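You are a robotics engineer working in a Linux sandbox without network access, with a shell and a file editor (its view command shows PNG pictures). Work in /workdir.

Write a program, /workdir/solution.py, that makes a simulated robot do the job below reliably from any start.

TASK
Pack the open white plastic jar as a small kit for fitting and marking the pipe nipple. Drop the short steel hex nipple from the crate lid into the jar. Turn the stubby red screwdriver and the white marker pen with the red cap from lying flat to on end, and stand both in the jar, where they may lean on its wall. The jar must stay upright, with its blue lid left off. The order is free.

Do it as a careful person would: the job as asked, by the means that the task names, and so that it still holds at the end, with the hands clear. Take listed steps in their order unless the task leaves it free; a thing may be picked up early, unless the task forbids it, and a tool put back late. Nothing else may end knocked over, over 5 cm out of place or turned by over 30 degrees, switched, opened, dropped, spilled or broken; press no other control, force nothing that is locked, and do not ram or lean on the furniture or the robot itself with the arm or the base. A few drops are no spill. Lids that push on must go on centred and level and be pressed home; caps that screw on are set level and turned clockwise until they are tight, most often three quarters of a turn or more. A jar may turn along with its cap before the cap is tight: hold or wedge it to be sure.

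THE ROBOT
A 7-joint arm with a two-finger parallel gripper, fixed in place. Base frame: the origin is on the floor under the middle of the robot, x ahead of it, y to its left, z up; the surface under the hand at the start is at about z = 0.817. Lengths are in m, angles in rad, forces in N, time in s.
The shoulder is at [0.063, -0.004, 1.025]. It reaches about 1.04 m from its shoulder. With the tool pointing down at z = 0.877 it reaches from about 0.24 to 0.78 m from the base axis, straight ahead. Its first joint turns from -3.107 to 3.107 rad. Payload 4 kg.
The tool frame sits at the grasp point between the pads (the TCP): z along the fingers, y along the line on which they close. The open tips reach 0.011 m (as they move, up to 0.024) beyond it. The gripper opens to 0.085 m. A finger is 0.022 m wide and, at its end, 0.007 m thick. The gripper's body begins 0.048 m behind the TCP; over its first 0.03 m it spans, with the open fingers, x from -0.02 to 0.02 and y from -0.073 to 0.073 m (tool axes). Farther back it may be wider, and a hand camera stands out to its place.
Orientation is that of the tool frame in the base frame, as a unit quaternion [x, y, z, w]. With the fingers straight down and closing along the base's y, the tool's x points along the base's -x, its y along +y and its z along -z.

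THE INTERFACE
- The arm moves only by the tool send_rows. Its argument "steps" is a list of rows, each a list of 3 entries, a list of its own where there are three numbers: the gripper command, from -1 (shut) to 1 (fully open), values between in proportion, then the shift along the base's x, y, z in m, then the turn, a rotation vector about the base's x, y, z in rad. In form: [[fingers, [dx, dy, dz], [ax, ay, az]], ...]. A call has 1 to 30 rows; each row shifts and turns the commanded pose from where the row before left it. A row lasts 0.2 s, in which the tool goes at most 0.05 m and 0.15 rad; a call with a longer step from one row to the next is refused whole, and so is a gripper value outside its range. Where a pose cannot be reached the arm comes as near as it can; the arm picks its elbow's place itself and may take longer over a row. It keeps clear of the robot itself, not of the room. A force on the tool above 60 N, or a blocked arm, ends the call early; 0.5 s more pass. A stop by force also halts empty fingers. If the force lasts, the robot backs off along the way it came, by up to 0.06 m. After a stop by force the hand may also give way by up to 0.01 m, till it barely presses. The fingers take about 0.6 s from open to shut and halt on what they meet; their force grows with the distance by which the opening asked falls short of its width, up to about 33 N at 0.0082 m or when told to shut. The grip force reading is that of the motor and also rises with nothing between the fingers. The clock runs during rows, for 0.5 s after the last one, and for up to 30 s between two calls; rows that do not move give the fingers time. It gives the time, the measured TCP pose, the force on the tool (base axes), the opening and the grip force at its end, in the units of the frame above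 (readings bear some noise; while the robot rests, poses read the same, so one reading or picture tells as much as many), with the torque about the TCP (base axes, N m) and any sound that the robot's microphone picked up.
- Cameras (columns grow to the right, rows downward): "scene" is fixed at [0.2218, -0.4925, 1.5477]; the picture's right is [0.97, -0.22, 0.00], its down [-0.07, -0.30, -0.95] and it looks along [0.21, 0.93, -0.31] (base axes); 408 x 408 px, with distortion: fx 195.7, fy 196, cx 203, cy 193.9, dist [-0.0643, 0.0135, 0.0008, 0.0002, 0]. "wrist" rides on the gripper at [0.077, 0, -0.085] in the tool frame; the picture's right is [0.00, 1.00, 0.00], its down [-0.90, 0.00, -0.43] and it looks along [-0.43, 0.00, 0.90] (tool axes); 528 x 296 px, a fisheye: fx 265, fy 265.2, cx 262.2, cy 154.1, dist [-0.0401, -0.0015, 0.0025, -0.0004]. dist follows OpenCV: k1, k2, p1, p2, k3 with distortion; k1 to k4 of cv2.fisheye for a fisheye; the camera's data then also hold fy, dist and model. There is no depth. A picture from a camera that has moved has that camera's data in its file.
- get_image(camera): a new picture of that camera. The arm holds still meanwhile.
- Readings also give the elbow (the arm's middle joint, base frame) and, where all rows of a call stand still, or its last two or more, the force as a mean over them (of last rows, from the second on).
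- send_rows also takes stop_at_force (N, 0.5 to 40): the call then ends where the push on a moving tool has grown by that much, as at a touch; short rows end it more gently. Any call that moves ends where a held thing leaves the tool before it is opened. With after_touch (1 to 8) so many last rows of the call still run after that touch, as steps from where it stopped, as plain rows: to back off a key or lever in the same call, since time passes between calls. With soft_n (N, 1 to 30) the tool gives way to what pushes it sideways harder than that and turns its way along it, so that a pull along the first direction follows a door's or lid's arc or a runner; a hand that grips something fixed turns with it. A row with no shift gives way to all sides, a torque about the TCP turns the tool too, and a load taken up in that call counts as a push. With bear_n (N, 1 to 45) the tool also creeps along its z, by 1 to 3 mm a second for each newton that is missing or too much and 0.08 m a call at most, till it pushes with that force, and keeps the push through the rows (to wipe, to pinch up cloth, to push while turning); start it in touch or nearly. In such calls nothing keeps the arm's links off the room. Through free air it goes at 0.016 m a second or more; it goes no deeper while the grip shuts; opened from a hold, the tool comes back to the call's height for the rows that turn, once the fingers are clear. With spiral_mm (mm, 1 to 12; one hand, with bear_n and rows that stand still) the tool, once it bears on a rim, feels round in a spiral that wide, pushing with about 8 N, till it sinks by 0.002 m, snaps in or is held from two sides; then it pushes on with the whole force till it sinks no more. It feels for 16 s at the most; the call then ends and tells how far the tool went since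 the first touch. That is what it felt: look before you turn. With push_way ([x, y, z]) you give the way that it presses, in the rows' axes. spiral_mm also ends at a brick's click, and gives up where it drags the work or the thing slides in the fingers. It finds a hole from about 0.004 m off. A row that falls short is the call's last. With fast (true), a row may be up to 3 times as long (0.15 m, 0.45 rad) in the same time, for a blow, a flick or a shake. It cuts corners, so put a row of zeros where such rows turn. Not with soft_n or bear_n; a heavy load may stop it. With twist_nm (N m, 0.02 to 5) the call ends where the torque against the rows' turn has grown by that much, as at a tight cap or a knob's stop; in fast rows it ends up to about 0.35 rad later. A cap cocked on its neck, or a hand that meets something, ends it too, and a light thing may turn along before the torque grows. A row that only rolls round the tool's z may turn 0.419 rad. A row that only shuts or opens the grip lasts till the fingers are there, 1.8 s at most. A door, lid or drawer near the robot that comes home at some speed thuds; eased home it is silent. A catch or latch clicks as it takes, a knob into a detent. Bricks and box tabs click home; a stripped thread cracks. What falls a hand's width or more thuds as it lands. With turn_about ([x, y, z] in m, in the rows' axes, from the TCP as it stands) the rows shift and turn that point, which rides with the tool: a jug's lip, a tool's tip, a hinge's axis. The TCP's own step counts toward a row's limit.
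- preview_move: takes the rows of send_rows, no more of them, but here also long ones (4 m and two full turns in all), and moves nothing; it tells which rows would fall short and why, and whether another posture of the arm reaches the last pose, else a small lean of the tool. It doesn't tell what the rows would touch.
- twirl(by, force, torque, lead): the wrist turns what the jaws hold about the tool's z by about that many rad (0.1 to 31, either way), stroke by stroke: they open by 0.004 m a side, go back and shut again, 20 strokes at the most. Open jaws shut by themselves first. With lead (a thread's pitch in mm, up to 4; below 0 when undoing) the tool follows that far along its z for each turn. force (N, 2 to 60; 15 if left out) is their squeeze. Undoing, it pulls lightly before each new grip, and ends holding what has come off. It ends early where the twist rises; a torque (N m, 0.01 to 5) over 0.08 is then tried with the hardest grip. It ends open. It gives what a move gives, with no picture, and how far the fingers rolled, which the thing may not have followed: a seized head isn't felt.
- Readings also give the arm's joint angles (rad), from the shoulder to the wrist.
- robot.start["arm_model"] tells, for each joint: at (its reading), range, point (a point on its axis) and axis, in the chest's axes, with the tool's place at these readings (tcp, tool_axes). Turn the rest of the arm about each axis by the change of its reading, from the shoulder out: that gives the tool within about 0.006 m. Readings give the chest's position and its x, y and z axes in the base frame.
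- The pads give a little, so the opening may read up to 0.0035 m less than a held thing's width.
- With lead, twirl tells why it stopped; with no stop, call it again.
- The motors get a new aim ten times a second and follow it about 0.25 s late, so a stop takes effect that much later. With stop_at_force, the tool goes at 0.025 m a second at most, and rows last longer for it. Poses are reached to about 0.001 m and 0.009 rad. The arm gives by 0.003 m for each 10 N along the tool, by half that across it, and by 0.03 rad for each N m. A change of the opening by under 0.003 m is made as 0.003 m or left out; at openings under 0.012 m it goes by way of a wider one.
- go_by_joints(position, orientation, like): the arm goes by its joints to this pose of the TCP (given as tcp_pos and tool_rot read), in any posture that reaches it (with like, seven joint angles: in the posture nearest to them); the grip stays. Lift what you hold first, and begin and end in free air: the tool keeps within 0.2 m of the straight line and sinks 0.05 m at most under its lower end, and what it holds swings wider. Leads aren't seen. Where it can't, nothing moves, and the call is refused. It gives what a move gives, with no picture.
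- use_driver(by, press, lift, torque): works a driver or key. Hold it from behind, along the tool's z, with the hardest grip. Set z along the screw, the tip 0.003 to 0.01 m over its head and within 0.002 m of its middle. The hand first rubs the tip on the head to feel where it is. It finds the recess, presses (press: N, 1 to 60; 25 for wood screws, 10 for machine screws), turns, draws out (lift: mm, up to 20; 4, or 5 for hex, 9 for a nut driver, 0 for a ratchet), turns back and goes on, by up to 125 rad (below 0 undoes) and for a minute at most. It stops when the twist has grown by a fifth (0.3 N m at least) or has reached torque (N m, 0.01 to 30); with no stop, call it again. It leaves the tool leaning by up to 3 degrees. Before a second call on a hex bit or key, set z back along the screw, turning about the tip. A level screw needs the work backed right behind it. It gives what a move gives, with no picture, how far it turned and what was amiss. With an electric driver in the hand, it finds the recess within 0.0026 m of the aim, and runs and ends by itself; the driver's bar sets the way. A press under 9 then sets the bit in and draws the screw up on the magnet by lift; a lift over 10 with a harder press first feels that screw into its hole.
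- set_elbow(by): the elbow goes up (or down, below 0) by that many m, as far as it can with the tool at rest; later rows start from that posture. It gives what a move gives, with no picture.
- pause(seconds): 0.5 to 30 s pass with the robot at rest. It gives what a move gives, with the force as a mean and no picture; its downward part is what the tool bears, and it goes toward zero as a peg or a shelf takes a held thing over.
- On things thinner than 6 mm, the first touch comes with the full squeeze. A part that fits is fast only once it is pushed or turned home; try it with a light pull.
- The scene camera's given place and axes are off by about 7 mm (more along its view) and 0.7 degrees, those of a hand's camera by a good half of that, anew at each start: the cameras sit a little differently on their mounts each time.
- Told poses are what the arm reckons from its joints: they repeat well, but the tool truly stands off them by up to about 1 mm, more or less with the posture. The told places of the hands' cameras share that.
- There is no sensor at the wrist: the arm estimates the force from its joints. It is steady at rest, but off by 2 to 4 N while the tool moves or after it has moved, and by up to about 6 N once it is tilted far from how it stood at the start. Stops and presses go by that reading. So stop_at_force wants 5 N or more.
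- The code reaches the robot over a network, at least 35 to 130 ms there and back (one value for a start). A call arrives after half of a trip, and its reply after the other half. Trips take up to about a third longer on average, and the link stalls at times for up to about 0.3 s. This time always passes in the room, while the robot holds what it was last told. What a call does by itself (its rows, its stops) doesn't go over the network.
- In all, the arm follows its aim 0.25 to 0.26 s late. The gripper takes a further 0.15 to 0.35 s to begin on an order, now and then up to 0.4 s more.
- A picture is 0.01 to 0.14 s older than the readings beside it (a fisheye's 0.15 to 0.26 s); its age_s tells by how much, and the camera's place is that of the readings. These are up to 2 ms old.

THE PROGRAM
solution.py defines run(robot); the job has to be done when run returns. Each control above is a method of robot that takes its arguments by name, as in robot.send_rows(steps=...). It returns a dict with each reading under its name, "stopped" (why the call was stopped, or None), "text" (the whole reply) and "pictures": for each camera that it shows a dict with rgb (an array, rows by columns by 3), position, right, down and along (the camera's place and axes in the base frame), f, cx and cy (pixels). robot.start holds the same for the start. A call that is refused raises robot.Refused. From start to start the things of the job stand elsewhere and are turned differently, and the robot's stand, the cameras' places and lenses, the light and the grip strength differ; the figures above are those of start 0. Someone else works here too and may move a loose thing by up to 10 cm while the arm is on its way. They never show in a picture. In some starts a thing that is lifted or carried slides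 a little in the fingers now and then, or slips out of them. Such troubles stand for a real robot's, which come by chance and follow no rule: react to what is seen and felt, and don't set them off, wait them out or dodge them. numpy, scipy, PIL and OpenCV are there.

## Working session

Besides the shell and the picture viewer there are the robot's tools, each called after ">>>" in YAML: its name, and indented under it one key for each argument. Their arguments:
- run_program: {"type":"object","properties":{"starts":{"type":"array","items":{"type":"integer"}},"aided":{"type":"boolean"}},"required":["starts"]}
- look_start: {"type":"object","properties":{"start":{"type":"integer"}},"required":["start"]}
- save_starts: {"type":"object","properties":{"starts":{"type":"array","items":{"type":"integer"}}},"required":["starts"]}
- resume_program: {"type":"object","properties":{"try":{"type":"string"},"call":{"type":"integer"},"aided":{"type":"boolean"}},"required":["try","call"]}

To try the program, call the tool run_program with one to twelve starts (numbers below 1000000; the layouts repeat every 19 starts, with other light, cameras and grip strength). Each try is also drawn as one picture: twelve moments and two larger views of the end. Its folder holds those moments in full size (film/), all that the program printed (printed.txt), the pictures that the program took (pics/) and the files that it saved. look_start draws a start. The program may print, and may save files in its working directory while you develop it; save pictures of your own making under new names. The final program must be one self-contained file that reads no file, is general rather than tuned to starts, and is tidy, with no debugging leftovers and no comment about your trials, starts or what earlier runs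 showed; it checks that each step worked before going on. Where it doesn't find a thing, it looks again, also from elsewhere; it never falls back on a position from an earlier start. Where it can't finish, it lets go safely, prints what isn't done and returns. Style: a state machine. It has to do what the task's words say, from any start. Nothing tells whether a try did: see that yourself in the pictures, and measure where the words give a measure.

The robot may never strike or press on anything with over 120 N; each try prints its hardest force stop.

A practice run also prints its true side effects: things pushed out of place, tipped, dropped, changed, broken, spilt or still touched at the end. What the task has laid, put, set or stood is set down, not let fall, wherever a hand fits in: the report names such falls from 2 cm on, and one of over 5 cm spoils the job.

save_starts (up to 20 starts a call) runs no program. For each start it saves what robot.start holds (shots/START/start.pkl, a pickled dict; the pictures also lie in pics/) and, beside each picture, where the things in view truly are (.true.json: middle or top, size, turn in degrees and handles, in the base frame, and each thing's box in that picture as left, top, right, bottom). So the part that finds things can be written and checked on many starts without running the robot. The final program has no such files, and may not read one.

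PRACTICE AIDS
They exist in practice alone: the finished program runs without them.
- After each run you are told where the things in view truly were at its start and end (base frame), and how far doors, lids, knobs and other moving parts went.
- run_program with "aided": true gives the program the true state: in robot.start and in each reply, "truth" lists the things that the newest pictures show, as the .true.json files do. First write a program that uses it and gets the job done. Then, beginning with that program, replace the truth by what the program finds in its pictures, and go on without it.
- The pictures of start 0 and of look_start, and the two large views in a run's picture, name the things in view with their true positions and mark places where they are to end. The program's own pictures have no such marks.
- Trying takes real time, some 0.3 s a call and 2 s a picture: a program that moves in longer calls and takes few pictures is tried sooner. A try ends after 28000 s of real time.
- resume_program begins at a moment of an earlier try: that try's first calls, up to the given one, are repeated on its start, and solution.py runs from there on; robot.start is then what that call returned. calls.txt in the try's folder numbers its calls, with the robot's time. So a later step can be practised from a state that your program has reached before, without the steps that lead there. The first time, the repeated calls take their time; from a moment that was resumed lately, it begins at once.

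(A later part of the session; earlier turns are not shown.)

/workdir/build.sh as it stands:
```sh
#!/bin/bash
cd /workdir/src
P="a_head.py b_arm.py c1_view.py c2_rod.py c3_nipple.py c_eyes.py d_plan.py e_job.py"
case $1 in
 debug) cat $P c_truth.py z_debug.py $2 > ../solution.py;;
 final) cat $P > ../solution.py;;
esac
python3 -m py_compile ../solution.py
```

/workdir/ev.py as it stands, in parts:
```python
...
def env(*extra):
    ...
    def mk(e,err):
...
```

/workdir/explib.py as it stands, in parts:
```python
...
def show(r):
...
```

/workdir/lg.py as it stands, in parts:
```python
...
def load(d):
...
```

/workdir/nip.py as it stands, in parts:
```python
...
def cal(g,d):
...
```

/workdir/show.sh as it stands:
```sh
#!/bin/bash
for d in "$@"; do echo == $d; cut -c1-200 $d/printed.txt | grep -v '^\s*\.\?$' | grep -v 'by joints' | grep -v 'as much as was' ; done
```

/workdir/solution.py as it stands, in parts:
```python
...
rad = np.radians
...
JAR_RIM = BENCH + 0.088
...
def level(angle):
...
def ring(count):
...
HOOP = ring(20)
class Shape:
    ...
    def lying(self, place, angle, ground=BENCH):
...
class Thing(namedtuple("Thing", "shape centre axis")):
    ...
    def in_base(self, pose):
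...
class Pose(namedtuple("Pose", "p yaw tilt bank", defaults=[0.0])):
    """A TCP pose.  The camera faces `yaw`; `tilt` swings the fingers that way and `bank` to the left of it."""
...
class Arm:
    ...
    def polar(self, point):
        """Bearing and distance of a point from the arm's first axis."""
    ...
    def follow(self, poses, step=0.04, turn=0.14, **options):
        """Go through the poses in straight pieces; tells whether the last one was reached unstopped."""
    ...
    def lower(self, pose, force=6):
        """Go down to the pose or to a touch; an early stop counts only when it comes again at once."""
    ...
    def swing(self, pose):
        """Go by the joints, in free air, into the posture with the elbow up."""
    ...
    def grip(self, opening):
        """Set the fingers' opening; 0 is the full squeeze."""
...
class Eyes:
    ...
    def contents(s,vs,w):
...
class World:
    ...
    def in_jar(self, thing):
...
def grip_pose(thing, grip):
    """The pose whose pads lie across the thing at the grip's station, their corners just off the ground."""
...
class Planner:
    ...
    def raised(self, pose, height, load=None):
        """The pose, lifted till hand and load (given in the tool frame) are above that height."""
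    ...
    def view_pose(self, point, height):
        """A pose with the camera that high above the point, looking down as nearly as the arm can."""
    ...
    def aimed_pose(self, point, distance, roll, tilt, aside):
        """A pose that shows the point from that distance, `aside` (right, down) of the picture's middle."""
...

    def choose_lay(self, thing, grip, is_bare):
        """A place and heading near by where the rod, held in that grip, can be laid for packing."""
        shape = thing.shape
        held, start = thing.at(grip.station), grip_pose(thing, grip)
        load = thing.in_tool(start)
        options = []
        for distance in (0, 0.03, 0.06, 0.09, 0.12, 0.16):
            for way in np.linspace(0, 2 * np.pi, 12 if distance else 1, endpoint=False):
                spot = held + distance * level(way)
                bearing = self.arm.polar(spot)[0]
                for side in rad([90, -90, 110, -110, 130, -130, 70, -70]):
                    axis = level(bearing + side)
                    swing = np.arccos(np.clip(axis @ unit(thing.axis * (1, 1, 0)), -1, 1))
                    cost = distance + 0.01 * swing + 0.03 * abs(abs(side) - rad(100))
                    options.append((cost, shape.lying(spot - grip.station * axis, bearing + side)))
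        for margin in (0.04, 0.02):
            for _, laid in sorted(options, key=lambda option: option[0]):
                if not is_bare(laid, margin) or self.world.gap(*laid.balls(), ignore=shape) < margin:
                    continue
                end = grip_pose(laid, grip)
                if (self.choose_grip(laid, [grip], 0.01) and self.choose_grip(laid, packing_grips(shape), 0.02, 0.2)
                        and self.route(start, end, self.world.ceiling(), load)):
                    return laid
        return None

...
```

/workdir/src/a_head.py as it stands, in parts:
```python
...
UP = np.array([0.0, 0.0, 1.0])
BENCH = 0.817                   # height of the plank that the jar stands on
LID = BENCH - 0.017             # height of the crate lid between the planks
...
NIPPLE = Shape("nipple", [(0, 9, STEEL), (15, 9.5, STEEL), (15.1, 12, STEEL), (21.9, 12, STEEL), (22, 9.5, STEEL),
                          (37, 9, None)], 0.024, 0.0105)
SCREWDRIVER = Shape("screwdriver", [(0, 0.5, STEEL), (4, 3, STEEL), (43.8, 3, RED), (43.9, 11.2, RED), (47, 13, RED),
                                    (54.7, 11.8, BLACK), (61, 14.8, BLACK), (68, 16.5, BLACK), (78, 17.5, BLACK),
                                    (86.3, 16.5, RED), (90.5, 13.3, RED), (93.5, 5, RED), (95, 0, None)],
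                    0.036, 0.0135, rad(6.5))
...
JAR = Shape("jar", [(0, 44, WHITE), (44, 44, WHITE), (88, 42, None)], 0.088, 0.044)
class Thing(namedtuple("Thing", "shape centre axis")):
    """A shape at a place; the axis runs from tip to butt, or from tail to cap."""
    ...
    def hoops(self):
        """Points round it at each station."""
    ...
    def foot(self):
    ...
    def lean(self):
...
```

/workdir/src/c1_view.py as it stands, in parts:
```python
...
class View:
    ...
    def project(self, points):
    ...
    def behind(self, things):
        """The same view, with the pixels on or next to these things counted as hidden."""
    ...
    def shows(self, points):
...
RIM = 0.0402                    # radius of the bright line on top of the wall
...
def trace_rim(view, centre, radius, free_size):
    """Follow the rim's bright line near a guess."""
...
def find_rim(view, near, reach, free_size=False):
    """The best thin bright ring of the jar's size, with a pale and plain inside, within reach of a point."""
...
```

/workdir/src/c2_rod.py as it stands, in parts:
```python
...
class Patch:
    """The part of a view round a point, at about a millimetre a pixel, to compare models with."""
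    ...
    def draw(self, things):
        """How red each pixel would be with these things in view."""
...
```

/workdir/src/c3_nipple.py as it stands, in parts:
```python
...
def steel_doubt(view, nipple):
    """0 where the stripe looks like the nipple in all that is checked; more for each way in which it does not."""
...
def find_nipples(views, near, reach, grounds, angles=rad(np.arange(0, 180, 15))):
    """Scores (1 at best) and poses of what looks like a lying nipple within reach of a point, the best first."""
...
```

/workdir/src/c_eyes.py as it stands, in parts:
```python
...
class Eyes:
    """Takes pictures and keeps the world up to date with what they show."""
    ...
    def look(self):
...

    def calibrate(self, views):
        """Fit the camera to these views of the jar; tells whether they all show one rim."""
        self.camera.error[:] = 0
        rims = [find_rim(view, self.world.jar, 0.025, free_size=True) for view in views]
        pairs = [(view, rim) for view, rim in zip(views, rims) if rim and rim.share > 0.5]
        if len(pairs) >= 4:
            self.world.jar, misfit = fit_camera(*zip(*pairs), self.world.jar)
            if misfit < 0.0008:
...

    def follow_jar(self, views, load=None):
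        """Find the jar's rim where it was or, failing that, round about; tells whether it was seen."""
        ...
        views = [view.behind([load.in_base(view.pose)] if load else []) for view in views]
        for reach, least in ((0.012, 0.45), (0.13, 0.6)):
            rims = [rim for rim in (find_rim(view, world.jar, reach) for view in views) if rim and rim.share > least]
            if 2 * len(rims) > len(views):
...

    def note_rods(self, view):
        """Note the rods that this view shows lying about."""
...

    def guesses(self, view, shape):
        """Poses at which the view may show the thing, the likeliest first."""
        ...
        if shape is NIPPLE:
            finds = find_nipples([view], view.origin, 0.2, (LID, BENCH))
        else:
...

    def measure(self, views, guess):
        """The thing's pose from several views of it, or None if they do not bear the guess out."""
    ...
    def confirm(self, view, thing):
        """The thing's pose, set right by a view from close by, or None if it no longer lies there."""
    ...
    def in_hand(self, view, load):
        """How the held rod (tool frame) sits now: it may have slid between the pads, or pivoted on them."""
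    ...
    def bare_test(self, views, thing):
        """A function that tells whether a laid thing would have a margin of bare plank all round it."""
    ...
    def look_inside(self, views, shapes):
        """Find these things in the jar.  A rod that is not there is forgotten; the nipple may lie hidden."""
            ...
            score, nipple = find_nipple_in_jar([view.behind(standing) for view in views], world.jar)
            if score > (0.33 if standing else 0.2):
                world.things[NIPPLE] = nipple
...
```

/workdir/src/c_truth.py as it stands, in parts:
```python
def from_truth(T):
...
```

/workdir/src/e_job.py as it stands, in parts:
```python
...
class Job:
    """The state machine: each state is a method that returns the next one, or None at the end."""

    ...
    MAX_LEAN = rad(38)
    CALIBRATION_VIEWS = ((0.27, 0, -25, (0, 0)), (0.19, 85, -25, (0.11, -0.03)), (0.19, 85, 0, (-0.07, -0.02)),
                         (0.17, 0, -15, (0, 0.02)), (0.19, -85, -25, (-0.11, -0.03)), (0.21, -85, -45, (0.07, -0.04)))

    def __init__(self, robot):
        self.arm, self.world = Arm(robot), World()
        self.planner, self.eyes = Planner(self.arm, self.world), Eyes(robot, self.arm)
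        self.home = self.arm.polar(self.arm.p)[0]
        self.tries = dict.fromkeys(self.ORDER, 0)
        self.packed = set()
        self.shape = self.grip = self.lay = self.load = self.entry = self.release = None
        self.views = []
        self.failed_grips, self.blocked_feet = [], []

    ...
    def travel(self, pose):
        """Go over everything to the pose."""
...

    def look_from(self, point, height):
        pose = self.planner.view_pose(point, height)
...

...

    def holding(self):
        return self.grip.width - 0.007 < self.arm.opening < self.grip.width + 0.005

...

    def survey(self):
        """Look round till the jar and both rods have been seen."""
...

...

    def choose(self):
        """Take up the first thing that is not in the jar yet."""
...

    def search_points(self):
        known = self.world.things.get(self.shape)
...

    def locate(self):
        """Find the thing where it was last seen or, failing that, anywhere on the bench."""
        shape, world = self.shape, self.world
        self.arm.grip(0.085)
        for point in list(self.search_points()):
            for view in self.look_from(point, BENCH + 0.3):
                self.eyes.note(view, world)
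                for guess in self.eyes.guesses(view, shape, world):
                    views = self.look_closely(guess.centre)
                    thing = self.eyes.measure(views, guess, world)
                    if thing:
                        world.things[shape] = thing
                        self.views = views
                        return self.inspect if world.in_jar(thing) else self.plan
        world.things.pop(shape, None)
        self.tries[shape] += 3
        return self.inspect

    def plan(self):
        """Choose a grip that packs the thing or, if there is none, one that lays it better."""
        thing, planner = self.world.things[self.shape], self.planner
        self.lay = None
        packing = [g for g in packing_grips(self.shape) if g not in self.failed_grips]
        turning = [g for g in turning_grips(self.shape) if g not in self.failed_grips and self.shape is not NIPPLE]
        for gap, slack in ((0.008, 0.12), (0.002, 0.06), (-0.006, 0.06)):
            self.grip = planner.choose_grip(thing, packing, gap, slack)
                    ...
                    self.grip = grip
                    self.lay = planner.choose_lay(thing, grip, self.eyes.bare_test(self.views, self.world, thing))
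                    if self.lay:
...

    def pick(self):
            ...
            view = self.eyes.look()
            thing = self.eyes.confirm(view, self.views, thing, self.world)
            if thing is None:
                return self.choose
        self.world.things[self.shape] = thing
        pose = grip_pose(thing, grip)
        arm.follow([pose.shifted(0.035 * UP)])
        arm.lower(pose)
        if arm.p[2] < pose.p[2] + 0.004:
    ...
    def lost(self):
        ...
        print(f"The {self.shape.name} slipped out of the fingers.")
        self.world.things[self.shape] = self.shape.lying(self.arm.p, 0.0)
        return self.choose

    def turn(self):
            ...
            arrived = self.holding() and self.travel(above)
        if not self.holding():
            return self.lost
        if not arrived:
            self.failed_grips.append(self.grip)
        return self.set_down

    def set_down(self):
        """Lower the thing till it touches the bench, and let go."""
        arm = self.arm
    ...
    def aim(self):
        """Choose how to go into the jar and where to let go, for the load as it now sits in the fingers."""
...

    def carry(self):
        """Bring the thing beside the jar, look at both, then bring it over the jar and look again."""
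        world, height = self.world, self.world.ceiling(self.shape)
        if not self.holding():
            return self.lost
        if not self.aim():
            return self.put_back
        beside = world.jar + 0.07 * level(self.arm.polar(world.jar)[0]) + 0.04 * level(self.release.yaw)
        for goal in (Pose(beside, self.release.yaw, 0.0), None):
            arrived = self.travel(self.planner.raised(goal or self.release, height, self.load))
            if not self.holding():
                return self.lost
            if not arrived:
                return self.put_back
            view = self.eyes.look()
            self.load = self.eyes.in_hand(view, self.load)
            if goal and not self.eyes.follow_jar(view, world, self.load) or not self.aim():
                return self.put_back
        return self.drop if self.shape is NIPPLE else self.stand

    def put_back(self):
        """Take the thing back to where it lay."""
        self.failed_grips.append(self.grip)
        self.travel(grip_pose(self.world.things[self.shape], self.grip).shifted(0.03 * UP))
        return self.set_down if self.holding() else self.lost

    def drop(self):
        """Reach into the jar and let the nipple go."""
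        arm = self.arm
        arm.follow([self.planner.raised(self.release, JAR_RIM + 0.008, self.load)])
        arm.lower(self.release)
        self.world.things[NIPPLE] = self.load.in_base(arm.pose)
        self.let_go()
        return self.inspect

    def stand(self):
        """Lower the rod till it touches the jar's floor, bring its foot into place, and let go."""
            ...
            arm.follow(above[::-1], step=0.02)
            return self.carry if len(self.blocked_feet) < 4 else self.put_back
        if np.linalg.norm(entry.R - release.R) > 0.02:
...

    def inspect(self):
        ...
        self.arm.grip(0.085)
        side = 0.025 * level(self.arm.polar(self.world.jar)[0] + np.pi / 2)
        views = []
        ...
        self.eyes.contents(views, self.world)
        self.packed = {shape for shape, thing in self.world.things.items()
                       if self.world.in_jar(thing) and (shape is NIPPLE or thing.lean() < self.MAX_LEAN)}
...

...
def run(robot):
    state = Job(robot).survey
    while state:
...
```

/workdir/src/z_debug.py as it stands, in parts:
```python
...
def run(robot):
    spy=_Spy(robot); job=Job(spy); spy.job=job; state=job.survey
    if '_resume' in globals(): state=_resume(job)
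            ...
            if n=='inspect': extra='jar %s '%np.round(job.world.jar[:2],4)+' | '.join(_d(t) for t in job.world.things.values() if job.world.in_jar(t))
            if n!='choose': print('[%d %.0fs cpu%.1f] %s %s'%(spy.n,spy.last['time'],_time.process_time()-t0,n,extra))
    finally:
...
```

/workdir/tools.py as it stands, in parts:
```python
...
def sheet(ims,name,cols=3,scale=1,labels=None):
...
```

```bash
cd /workdir && cat > tmp/u3.py <<'E'
from nip import *
g=env('c1_view','c2_rod','c3_nipple','c_eyes','d_plan'); globals().update({k:v for k,v in g.items() if k[0]!='_'})
ims=[]
for d,i0 in (('runs/015_start7',49),('runs/015_start8',29)):
    L,c,dj=cal(g,d)
    for i in range(i0,i0+3):
        v=mk(L[i],c); T=from_truth(L[i]['truth']); t=T[SCREWDRIVER]; t=t._replace(centre=t.centre+dj)
        j=Thing(JAR,T['jar']+dj-.044*UP,UP)
        px=v.project(T['jar']).astype(int); sl=np.s_[px[1]-60:px[1]+60,px[0]-60:px[0]+60]
        a=(255*(v.rgb[sl]/255)**.6).astype(np.uint8); b=(255*v.red[sl]).astype(np.uint8)
        P=Patch(v,j.hoops().reshape(-1,3),.01); m=P.draw([t])
        ims+=[cv2.resize(a,(300,300),interpolation=cv2.INTER_NEAREST),cv2.resize(np.dstack([P.red,m,m*0])*255,(300,300),interpolation=cv2.INTER_NEAREST).astype(np.uint8)]
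    print([x for x in L[i]['truth'] if 'screw' in x['name']], np.degrees(t.lean()), t.foot()-T['jar'])
for d in ('runs/015_start2','runs/015_start7'):
    L,c,dj=cal(g,d); v=mk(L[7],c); T=from_truth(L[7]['truth'])[NIPPLE]
    print(v.origin,T.centre,[(round(s,2),t.centre.round(3)) for s,t in find_nipples([v],v.origin,.2,(LID,BENCH))[:4]],[(round(s,2),t.centre.round(3),steel_doubt(v,t)) for s,t in find_nipples([v],T.centre,.02,(LID,))[:1]])
    ims+=[v.rgb[:,:300].astype(np.uint8),v.rgb[:,300:].astype(np.uint8)]
sheet(ims,'tmp/s.png',6)
E
python3 tmp/u3.py
```

```text
[{'name': 'stubby screwdriver', 'centre': [0.279, 0.253, 0.867], 'size': [0.095, 0.036, 0.033], 'yaw': -38.0, 'tilt': 95, 'foot_top_z': [0.816, 0.918], 'handles': [[0.276, 0.256, 0.893]]}] 12.798099364660565 [-0.0049785  -0.00311741 -0.0841282 ]
[{'name': 'stubby screwdriver', 'centre': [0.268, 0.287, 0.869], 'size': [0.095, 0.036, 0.033], 'yaw': -51.0, 'tilt': 69, 'foot_top_z': [0.818, 0.919], 'handles': [[0.262, 0.294, 0.893]]}] 14.496357933259112 [ 0.00069971 -0.00101619 -0.08277618]
[0.33802371 0.60294195 1.12365291] [0.732 0.281 0.81 ] [(np.float32(-0.17), array([0.464, 0.472, 0.827])), (np.float32(-0.27), array([0.47 , 0.465, 0.81 ])), (np.float32(-0.47), array([0.277, 0.753, 0.827])), (np.float32(-0.49), array([0.274, 0.762, 0.81 ]))] [(np.float32(0.42), array([0.737, 0.281, 0.81 ]), np.float32(1.0093358))]
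[0.54318523 0.44783567 1.11801771] [0.682 0.231 0.81 ] [(np.float32(0.13), array([0.713, 0.391, 0.81 ])), (np.float32(0.12), array([0.65 , 0.541, 0.827])), (np.float32(0.1), array([0.681, 0.527, 0.827])), (np.float32(0.05), array([0.549, 0.602, 0.81 ]))] [(np.float32(0.66), array([0.682, 0.232, 0.81 ]), np.float32(0.37406862))]
```

View /workdir/tmp/s.png

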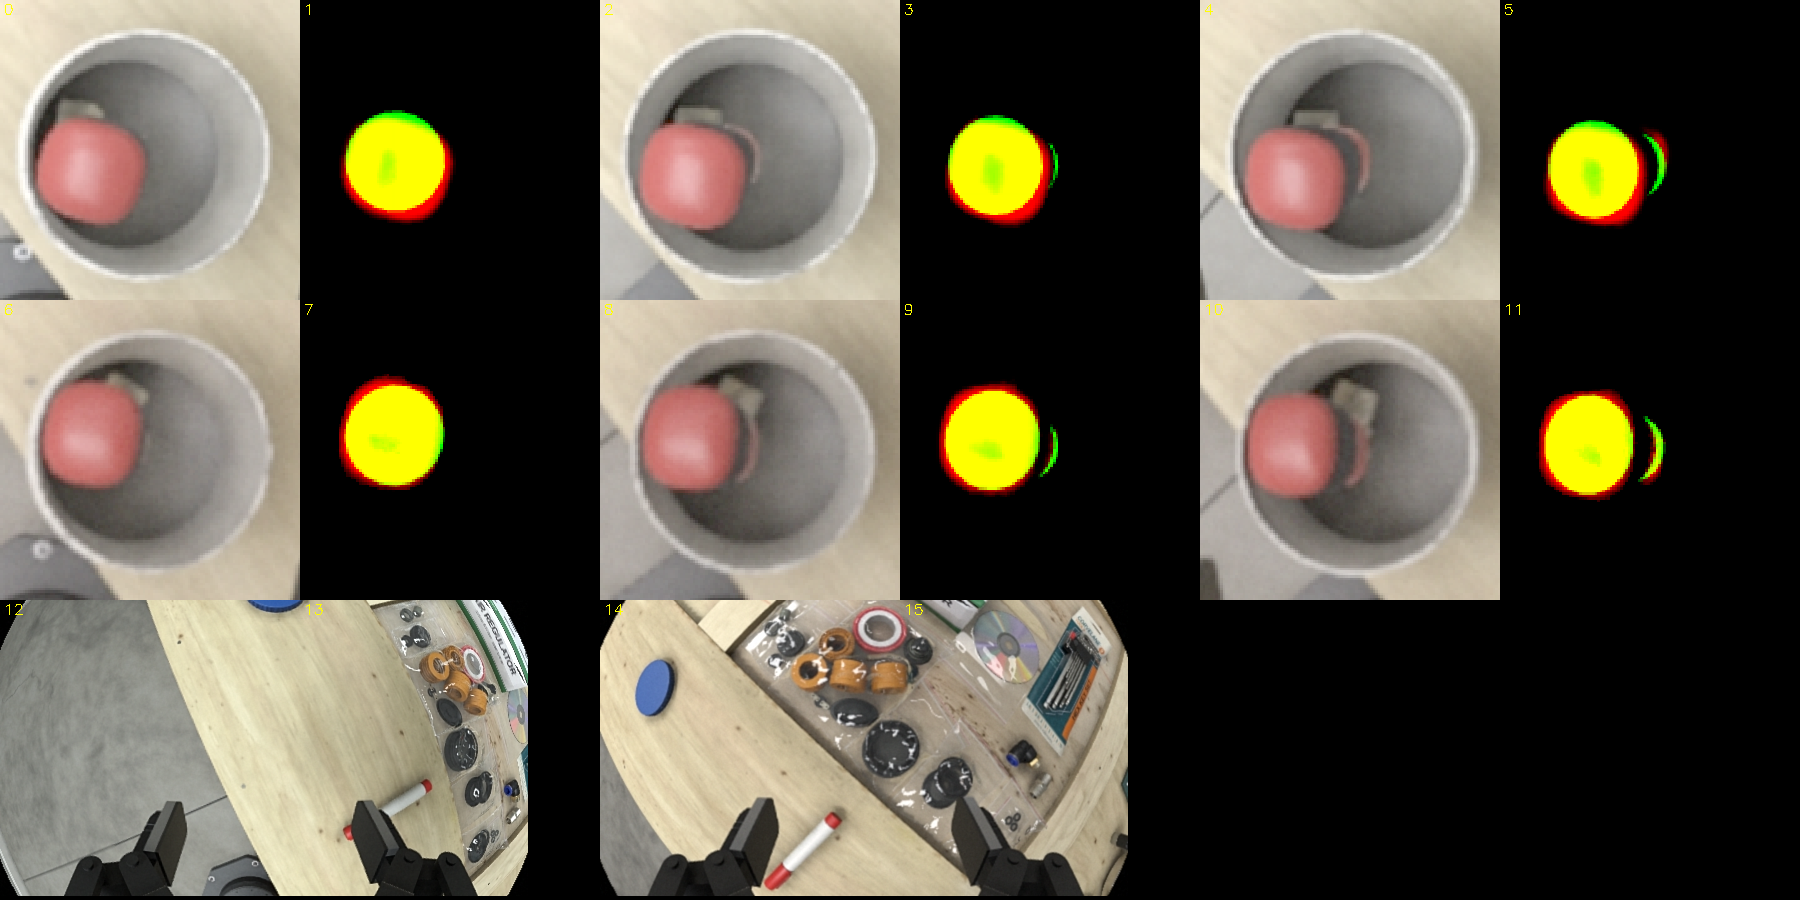

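```bash
cd /workdir && python3 - <<'E'
p='/workdir/src/c_eyes.py'; s=open(p).read()
s=s.replace('''        for reach, least in ((0.012, 0.45), (0.13, 0.6)):
            rims = [rim for rim in (find_rim(view, world.jar, reach) for view in views) if rim and rim.share > least]''','''        for reach in (0.012, 0.13):
            rims = [rim for rim in (find_rim(view, world.jar, reach) for view in views) if rim and rim.share > 0.6]''')
s=s.replace('''    def note_rods(self, view):''','''    def jar_has_gone(self, view, load):
        """Whether a view from the jar's mouth misses the rim where it should show."""
        view = view.behind([load.in_base(view.pose), *self.world.contents()])
        open_to_view = view.shows(self.world.jar + RIM * HOOP).mean()
        rim = trace_rim(view, self.world.jar, RIM, False)
        print("RIMCHECK", open_to_view, rim and (rim.share, rim.centre - self.world.jar))
        return False and open_to_view > 0.3 and not (rim and rim.share > 0.5 * open_to_view)

    def note_rods(self, view):''')
s=s.replace('''    def calibrate(self, views):''','''    def spot_jar(self, view, near, reach, least):
        """The middle of a rim of which at least that share shows, before the camera is known well."""
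        rim = find_rim(view, near, reach, free_size=True)
        return [rim.centre] if rim and rim.share > least else []

    def calibrate(self, views):''')
s=s.replace("view.origin, 0.2, (LID","view.origin, 0.25, (LID").replace("(0.33 if standing else 0.2)","(0.33 if standing else 0.14)")
open(p,'w').write(s)

p='/workdir/src/e_job.py'; s=open(p).read()
s=s.replace("Eyes(robot, self.arm)","Eyes(robot, self.arm, self.world)")
s=s.replace('''        self.home = self.arm.polar(self.arm.p)[0]
''','''        self.hint = self.arm.p      # where to begin looking for a thing whose place is not known
        self.lookouts = self.fan(0.4, 22) + self.fan(0.6, 22)
''')
a=s.index("    def look_from(self"); b=s.index("    def holding(self)")
s=s[:a]+'''    def fan(self, distance, step):
        """Points on an arc round the arm, from the hint's bearing outward to both sides."""
        bearing = self.arm.polar(self.hint)[0]
        return [self.arm.shoulder + distance * level(bearing + rad(step) * k) for k in (0, -1, 1, -2, 2, -3, 3, -4, 4)]

    def look_at(self, pose):
        """The view from that pose, or none if the arm cannot get there."""
        arm, ceiling = self.arm, self.world.ceiling()
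        if pose is None or not self.travel(self.planner.raised(pose, ceiling + 0.02)):
            return []
        if abs(arm.reading["joint angles"][2]) > 0.3 and arm.p[2] > ceiling + 0.07:
            arm.swing(arm.pose)
        return [self.eyes.look()]

    def look_from(self, point, height=0.3):
        return self.look_at(self.planner.view_pose(point, BENCH + height))

    def look_round(self, point, height):
        """Three views from above, a little way off to three sides."""
        bearing = self.arm.polar(point)[0]
        return [view for side in rad([70, 180, -70])
                for view in self.look_from(point + 0.045 * level(bearing + side), height)]

    def jar_moved(self, views):
        """Look for the jar in these views; tells whether it stands elsewhere than it did."""
        before = self.world.jar
        self.eyes.follow_jar(views, self.load)
        return np.linalg.norm(self.world.jar - before) > 0.008

'''+s[b:]
a=s.index("    def survey(self"); b=s.index("    def choose(self)")
s=s[:a]+'''    def begin(self):
        """Go into the posture that the planning assumes."""
        self.arm.swing(self.planner.view_pose(self.lookouts[0], BENCH + 0.36))
        return self.survey

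    def survey(self):
        """Look for the jar from the next lookout, and make sure of it from straight above."""
        if not self.lookouts:
            print("The jar was not found.")
            return self.finish
        self.views = self.look_from(self.lookouts.pop(0), 0.34)
        for guess in [spot for view in self.views for spot in self.eyes.spot_jar(view, view.origin, 0.25, 0.45)]:
            for view in self.look_from(guess, 0.36):
                self.views.append(view)
                for self.world.jar in self.eyes.spot_jar(view, guess, 0.11, 0.8):
                    return self.calibrate
        return self.survey

    def calibrate(self):
        """Look at the jar's rim from several sides to learn how the camera really sits on the hand."""
        views = self.views[-1:]
        for distance, roll, tilt, aside in self.CALIBRATION_VIEWS:
            pose = self.planner.aimed_pose(self.world.jar, distance, rad(roll), rad(tilt), aside)
            if self.arm.slack(self.planner.raised(pose, self.world.ceiling() + 0.02)) > 0.05:
                views += self.look_at(pose)
        if not self.eyes.calibrate(views):
            return self.survey
        for view in self.views:
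            self.eyes.note_rods(view)
        self.hint = self.world.jar
        return self.choose

'''+s[b:]
s=s.replace('''((0.27, 0, -25, (0, 0)), (0.19, 85, -25, (0.11, -0.03)), (0.19, 85, 0, (-0.07, -0.02)),
                         (0.17, 0, -15, (0, 0.02)), (0.19''','''((0.19, 85, -25, (0.11, -0.03)), (0.19, 85, 0, (-0.07, -0.02)), (0.17, 0, -15, (0, 0.02)),
                         (0.19''')
a=s.index("    def search_points(self"); b=s.index("    def plan(self)")
s=s[:a]+'''    def locate(self):
        """Find the thing where it was last seen or, failing that, anywhere on the bench."""
        shape, world = self.shape, self.world
        self.arm.grip(0.085)
        known = world.things.pop(shape, None)
        near, far = self.fan(0.4, 30)[:7], self.fan(0.66, 25)[:7]
        first = [known.centre] if known else [] if shape is NIPPLE and self.hint is world.jar else [self.hint]
        for point in first + (far + near if shape is NIPPLE else near + far):
            for view in self.look_from(point):
                self.eyes.follow_jar([view])
                self.eyes.note_rods(view)
                for guess in self.eyes.guesses(view, shape):
                    self.views = self.look_round(guess.centre, 0.28)
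                    thing = self.eyes.measure(self.views, guess)
                    if thing:
                        world.things[shape] = thing
                        return self.plan
        world.things.pop(shape, None)
        self.tries[shape] += 3
        return self.inspect

'''+s[b:]
s=s.replace("self.eyes.bare_test(self.views, self.world, thing))","is_bare)")
s=s.replace('''        for gap, slack in ((0.008, 0.12), (0.002, 0.06), (-0.006, 0.06)):''','''        is_bare = self.eyes.bare_test(self.views, thing)
        for gap, slack in ((0.008, 0.12), (0.002, 0.06), (-0.006, 0.06)):''')
s=s.replace('''            thing = self.eyes.confirm(view, self.views, thing, self.world)
            if thing is None:
''','''            thing = self.eyes.confirm(view, thing)
            if self.jar_moved([view]) or thing is None:
''')
s=s.replace('''        self.world.things[self.shape] = self.shape.lying(self.arm.p, 0.0)
        return self.choose
''','''        self.world.things.pop(self.shape, None)
        self.hint = self.arm.p
        return self.inspect
''')
a=s.index("    def carry(self"); b=s.index("    def put_back(self)")
s=s[:a]+'''    def carry(self):
        """Bring the thing beside the jar, look at both, then bring it over the jar and look again."""
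        world, height = self.world, self.world.ceiling(self.shape)
        self.approaches += 1
        if not self.holding():
            return self.lost
        if self.approaches > 6 or not self.aim():
            return self.put_back
        yaw = self.release.yaw
        aside = level(yaw + np.pi / 2) * np.copysign(0.07, np.sin(self.arm.polar(world.jar)[0] - yaw))
        for goal in (Pose(world.jar + aside + 0.04 * level(yaw), yaw, 0.0), None):
            arrived = self.travel(self.planner.raised(goal or self.release, height + (0.04 if goal else 0), self.load))
            if not self.holding():
                return self.lost
            if not arrived:
                return self.put_back
            view, before = self.eyes.look(), world.jar
            self.load = self.eyes.in_hand(view, self.load)
            if not self.eyes.follow_jar([view], self.load) and goal:
                return self.seek_jar
            if np.linalg.norm(world.jar - before) > 0.008:
                return self.carry
            if not self.aim():
                return self.put_back
        return self.drop if self.shape is NIPPLE else self.stand

    def seek_jar(self):
        """Look for the jar from higher up and from more than one side, with the thing in the hand."""
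        jar, yaw = self.world.jar, self.release.yaw
        for way in 0.08 * ring(3):
            pose = self.planner.raised(Pose(jar + way + 0.04 * level(yaw), yaw, 0.0), JAR_RIM + 0.12, self.load)
            if self.travel(pose) and self.eyes.follow_jar([self.eyes.look()], self.load):
                return self.carry
        return self.put_back if self.holding() else self.lost

'''+s[b:]
s=s.replace('''        self.world.things[self.shape] = thing
        pose = grip_pose(thing, grip)
''','''        self.world.things[self.shape] = thing
        self.approaches = 0
        pose = grip_pose(thing, grip)
''')
s=s.replace('''        self.views = []
        self.failed''','''        self.views, self.approaches = [], 0
        self.failed''')
s=s.replace('''        arm.lower(self.release)
        self.world''','''        arm.lower(self.release)
        if not self.holding():
            return self.lost
        if self.eyes.jar_has_gone(self.eyes.look(), self.load):
            return self.carry
        self.world''')
s=s.replace('''        if not self.holding():
            self.world.things.pop(self.shape)
            self.load = None
            arm.follow(above[::-1])
            return self.inspect
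        short = (arm.p[2] - entry.p[2]) * UP
        if short[2] > 0.008:
''','''        if not self.holding():
            return self.lost
        short = (arm.p[2] - entry.p[2]) * UP
        if self.eyes.jar_has_gone(self.eyes.look(), self.load):
            arm.follow(above[::-1], step=0.02)
            return self.carry
        if short[2] > 0.008:
''')
s=s.replace("return self.carry if len(self.blocked_feet) < 4 else self.put_back","return self.carry")
a=s.index("        side = 0.025 * level("); b=s.index("        self.packed = {shape")
s=s[:a]+'''        views = self.look_round(self.world.jar, 0.3)
        if self.jar_moved(views):
            views = self.look_round(self.world.jar, 0.3)
        if views:
            self.eyes.look_inside(views, self.packed | {self.shape})
'''+s[b:]
s=s.replace("state = Job(robot).survey","state = Job(robot).begin")
open(p,'w').write(s)
p='/workdir/src/z_debug.py'; s=open(p).read()
s=s.replace("state=job.survey","state=job.begin")
s=s.replace("            if n!='choose': print(","""            T=spy.log and spy.log[-1]['truth'] and from_truth(spy.log[-1]['truth'])
            if T and n in('locate','pick','inspect'):
                for t in job.world.things.values():
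                    if t.shape in T and (t.shape is job.shape and (n!='pick' or job.load) or n=='inspect' and job.world.in_jar(t)):
                        extra+=' {%s err %s %.0f}'%(t.shape.name[:3],np.round(1e3*(t.centre-T[t.shape].centre),1).tolist(),np.degrees(np.arccos(min(1,abs(t.axis@T[t.shape].axis)))))
            if n!='choose': print(""")
open(p,'w').write(s)
E
sed -i 's/cut -c1-200/cut -c1-330/' show.sh; ./build.sh debug; python3 -m pyflakes solution.py 2>/dev/null | head
```

```text
(no output)
```

>>> run_program:
  starts: [10,12,14,15]
  aided: true

```text
start 10: the program ran to its end; ended at 267 s after 176 calls; force stops 0; side effects: none; picture: runs/017_start10/film.png
truly, at the start (base frame, m): steel hex nipple middle [0.732, 0.231, 0.81], turned 88.0 degrees; white parts jar middle [0.317, 0.326, 0.861], turned -167.0 degrees; stubby screwdriver middle [0.47, 0.28, 0.833], turned -84.0 degrees; marker pen middle [0.461, 0.42, 0.826], turned -90.0 degrees; marker cap middle [0.409, 0.419, 0.825], turned -90.0 degrees
truly, at the end (base frame, m): steel hex nipple middle [0.293, 0.312, 0.831], turned 118.0 degrees; white parts jar middle [0.311, 0.322, 0.861], turned -167.0 degrees; stubby screwdriver middle [0.307, 0.33, 0.869], turned -11.0 degrees; marker pen middle [0.332, 0.317, 0.894], turned -109.0 degrees; 53 mm O-ring middle [0.616, 0.233, 0.804], turned -90.0 degrees; 45 mm O-ring middle [0.624, 0.246, 0.808], turned -90.0 degrees; flat flange gasket middle [0.617, 0.235, 0.801], turned -90.0 degrees; 9 x 16 x 3.5 mm stem seal middle [0.622, 0.241, 0.803], turned -90.0 degrees; 28 x 50 x 5 mm rod seal middle [0.628, 0.347, 0.804], turned -90.0 degrees; 43 x 59 x 6.5 mm piston seal middle [0.615, 0.426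, 0.812], turned -90.0 degrees; grey rubber washer middle [0.634, 0.345, 0.801], turned -90.0 degrees; 64 mm O-ring middle [0.621, 0.427, 0.817], turned -90.0 degrees; 46 mm O-ring middle [0.649, 0.349, 0.815], turned -91.0 degrees; 28 x 50 x 7 mm rod seal middle [0.646, 0.343, 0.81], turned -90.0 degrees; o-ring bag middle [0.645, 0.235, 0.804]; grey rubber diaphragm middle [0.617, 0.426, 0.801], turned -90.0 degrees
] 7} {mar err [5.8, -5.0, -3.9] 88}
All three things are in the jar.
[176 267s cpu0.0] finish 



                                                                                                                                                                                                                                                                                                                                                                                                                                                                                                                                                                                                                                                                                                                                                                                                                                                                                                                                                                                                                                                                                                                                                                                                                                                                                                                                                                                                                                                                                                                                                                                                                                                                                                                                                                                                                                                                                                                                                        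                                                                                                                                                                                                                                                                                                                                                                                                                                                                                                                                        .

start 12: the program ran to its end; ended at 249 s after 153 calls; force stops 0; side effects: none; picture: runs/017_start12/film.png
truly, at the start (base frame, m): steel hex nipple middle [0.632, 0.231, 0.81], turned 88.0 degrees; white parts jar middle [0.32, 0.232, 0.861], turned 124.0 degrees; stubby screwdriver middle [0.416, 0.027, 0.833], turned -32.0 degrees; marker pen middle [0.361, 0.42, 0.826], turned -90.0 degrees; marker cap middle [0.309, 0.419, 0.825], turned -90.0 degrees
truly, at the end (base frame, m): steel hex nipple middle [0.324, 0.261, 0.831], turned 64.0 degrees; white parts jar middle [0.317, 0.24, 0.861], turned 124.0 degrees; stubby screwdriver middle [0.31, 0.246, 0.869], turned -51.0 degrees; marker pen middle [0.328, 0.226, 0.882], turned -169.0 degrees; marker cap middle [0.327, 0.226, 0.934], turned -169.0 degrees; 53 mm O-ring middle [0.516, 0.233, 0.804], turned -90.0 degrees; 45 mm O-ring middle [0.524, 0.246, 0.808], turned -90.0 degrees; flat flange gasket middle [0.517, 0.235, 0.801], turned -90.0 degrees; 9 x 16 x 3.5 mm stem seal middle [0.522, 0.241, 0.803], turned -90.0 degrees; o-ring bag middle [0.545, 0.235, 0.804]; small o-ring bag middle [0.57, 0.235, 0.802]; 28 x 50 x 5 mm rod seal middle [0.528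, 0.347, 0.804], turned -90.0 degrees; 28 x 50 x 7 mm rod seal middle [0.546, 0.343, 0.81], turned -90.0 degrees; 46 mm O-ring middle [0.549, 0.349, 0.815], turned -91.0 degrees; grey rubber washer middle [0.534, 0.345, 0.801], turned -90.0 degrees; rod seal bag middle [0.546, 0.337, 0.804]
3] 1} {mar err [-0.8, -1.3, 3.1] 1}
All three things are in the jar.
[153 248s cpu0.0] finish 



                                                                                                                                                                                                                                                                                                                                                                                                                                                                                                                                                                                                                                                                                                                                                                                                                                                                                                                                                                                                                                                                                                                                                                                                                                                                                                                                                                                                                                                                                                                                                                                                                                                                                                                                                                                                                                                                                                                                                                                                                                                                                          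                                                                                                                                                                                                                                                                                                                                                                                                      .

start 14: the program ran to its end; ended at 206 s after 130 calls; force stops 0; side effects: none; picture: runs/017_start14/film.png
truly, at the start (base frame, m): steel hex nipple middle [0.682, 0.282, 0.81], turned 88.0 degrees; white parts jar middle [0.274, 0.346, 0.861], turned -151.0 degrees; stubby screwdriver middle [0.472, 0.323, 0.833], turned -70.0 degrees; marker pen middle [0.411, 0.47, 0.826], turned -90.0 degrees; 53 mm O-ring middle [0.566, 0.283, 0.804], turned -90.0 degrees; flat flange gasket middle [0.566, 0.285, 0.801], turned -90.0 degrees; 45 mm O-ring middle [0.574, 0.296, 0.808], turned -90.0 degrees; o-ring bag middle [0.595, 0.285, 0.804]; adjustable spanner middle [0.59, 0.01, 0.808], turned -65.0 degrees; small o-ring bag middle [0.62, 0.285, 0.802]; 28 x 50 x 7 mm rod seal middle [0.596, 0.394, 0.81], turned -90.0 degrees; 28 x 50 x 5 mm rod seal middle [0.578, 0.397, 0.804], turned -90.0 degrees; 46 mm O-ring middle [0.599, 0.399, 0.815], turned -91.0 degrees; rod seal bag middle [0.596, 0.387, 0.805]; grey rubber washer middle [0.584, 0.395, 0.801], turned -90.0 degrees
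truly, at the end (base frame, m): steel hex nipple middle [0.265, 0.316, 0.831], turned -107.0 degrees; white parts jar middle [0.27, 0.341, 0.861], turned -149.0 degrees; stubby screwdriver middle [0.263, 0.347, 0.869], turned -46.0 degrees; marker cap middle [0.286, 0.333, 0.934], turned -157.0 degrees; 53 mm O-ring middle [0.566, 0.283, 0.804], turned -90.0 degrees; 45 mm O-ring middle [0.574, 0.296, 0.808], turned -90.0 degrees; flat flange gasket middle [0.566, 0.285, 0.801], turned -90.0 degrees; 9 x 16 x 3.5 mm stem seal middle [0.572, 0.291, 0.803], turned -90.0 degrees; 28 x 50 x 5 mm rod seal middle [0.578, 0.397, 0.804], turned -90.0 degrees; o-ring bag middle [0.595, 0.285, 0.804]; grey rubber washer middle [0.584, 0.395, 0.801], turned -90.0 degrees; 28 x 50 x 7 mm rod seal middle [0.596, 0.394, 0.81], turned -90.0 degrees; 46 mm O-ring middle [0.599, 0.399, 0.815], turned -91.0 degrees; 43 x 59 x 6.5 mm piston seal middle [0.565, 0.476, 0.812], turned -90.0 degrees; 64 mm O-ring middle [0.571, 0.478, 0.817], turned -90.0 degrees; rod seal bag middle [0.596, 0.387, 0.804]
7] 3} {mar err [-2.9, -0.1, 2.3] 1}
All three things are in the jar.
[130 206s cpu0.0] finish 



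                                                                                                                                                                                                                                                                                                                                                                                                                                                                                                                                                                                                                                                                                                                                                                                                                                                                                                                                                                                                                                                                                                                                                                                                                                                                                                                                                                                                                                                                                                                                                                                                                                                                                                                                                                                                                                                                                                                                                                                                                                                                                                                                                                                                                                                                                                                                                                                                                                                                                                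.

start 15: the program ran to its end; ended at 217 s after 137 calls; force stops 0; side effects: none; picture: runs/017_start15/film.png
truly, at the start (base frame, m): steel hex nipple middle [0.682, 0.231, 0.81], turned 88.0 degrees; white parts jar middle [0.3, 0.303, 0.861], turned 49.0 degrees; stubby screwdriver middle [0.466, -0.009, 0.833], turned 59.0 degrees; marker pen middle [0.411, 0.42, 0.826], turned -90.0 degrees; 53 mm O-ring middle [0.566, 0.233, 0.804], turned -90.0 degrees; 45 mm O-ring middle [0.574, 0.246, 0.808], turned -90.0 degrees; flat flange gasket middle [0.567, 0.235, 0.801], turned -90.0 degrees; marker cap middle [0.359, 0.419, 0.825], turned -90.0 degrees; o-ring bag middle [0.595, 0.235, 0.804]; small o-ring bag middle [0.62, 0.235, 0.802]; 28 x 50 x 5 mm rod seal middle [0.578, 0.347, 0.804], turned -90.0 degrees; 46 mm O-ring middle [0.599, 0.349, 0.815], turned -91.0 degrees; 28 x 50 x 7 mm rod seal middle [0.596, 0.343, 0.81], turned -90.0 degrees; grey rubber washer middle [0.584, 0.345, 0.801], turned -90.0 degrees; rod seal bag middle [0.596, 0.337, 0.805]; 64 mm O-ring middle [0.571, 0.427, 0.817], turned -90.0 degrees
truly, at the end (base frame, m): white parts jar middle [0.293, 0.295, 0.861], turned 49.0 degrees; stubby screwdriver middle [0.298, 0.288, 0.869], turned 129.0 degrees; marker pen middle [0.287, 0.306, 0.882], turned -158.0 degrees; marker cap middle [0.285, 0.306, 0.934], turned -158.0 degrees; 53 mm O-ring middle [0.566, 0.233, 0.804], turned -90.0 degrees; 45 mm O-ring middle [0.574, 0.246, 0.808], turned -90.0 degrees; flat flange gasket middle [0.567, 0.235, 0.801], turned -90.0 degrees; 9 x 16 x 3.5 mm stem seal middle [0.572, 0.241, 0.803], turned -90.0 degrees; 28 x 50 x 5 mm rod seal middle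 [0.578, 0.347, 0.804], turned -90.0 degrees; o-ring bag middle [0.595, 0.235, 0.804]; grey rubber washer middle [0.584, 0.345, 0.801], turned -90.0 degrees; 46 mm O-ring middle [0.599, 0.349, 0.815], turned -91.0 degrees; 28 x 50 x 7 mm rod seal middle [0.596, 0.343, 0.81], turned -90.0 degrees; 43 x 59 x 6.5 mm piston seal middle [0.565, 0.426, 0.812], turned -90.0 degrees; 64 mm O-ring middle [0.571, 0.427, 0.817], turned -90.0 degrees; rod seal bag middle [0.596, 0.337, 0.804]
.0] 2} {mar err [-3.5, 0.5, 2.7] 4}
All three things are in the jar.
[137 217s cpu0.0] finish 



                                                                                                                                                                                                                                                                                                                                                                                                                                                                                                                                                                                                                                                                                                                                                                                                                                                                                                                                                                                                                                                                                                                                                                                                                                                                                                                                                                                                                                                                                                                                                                                                                                                                                                                                                                                                                                                                                        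                                                                                                                                                                                                                                                                                                                                                                                                                                                                                                                                                                                                        .
```

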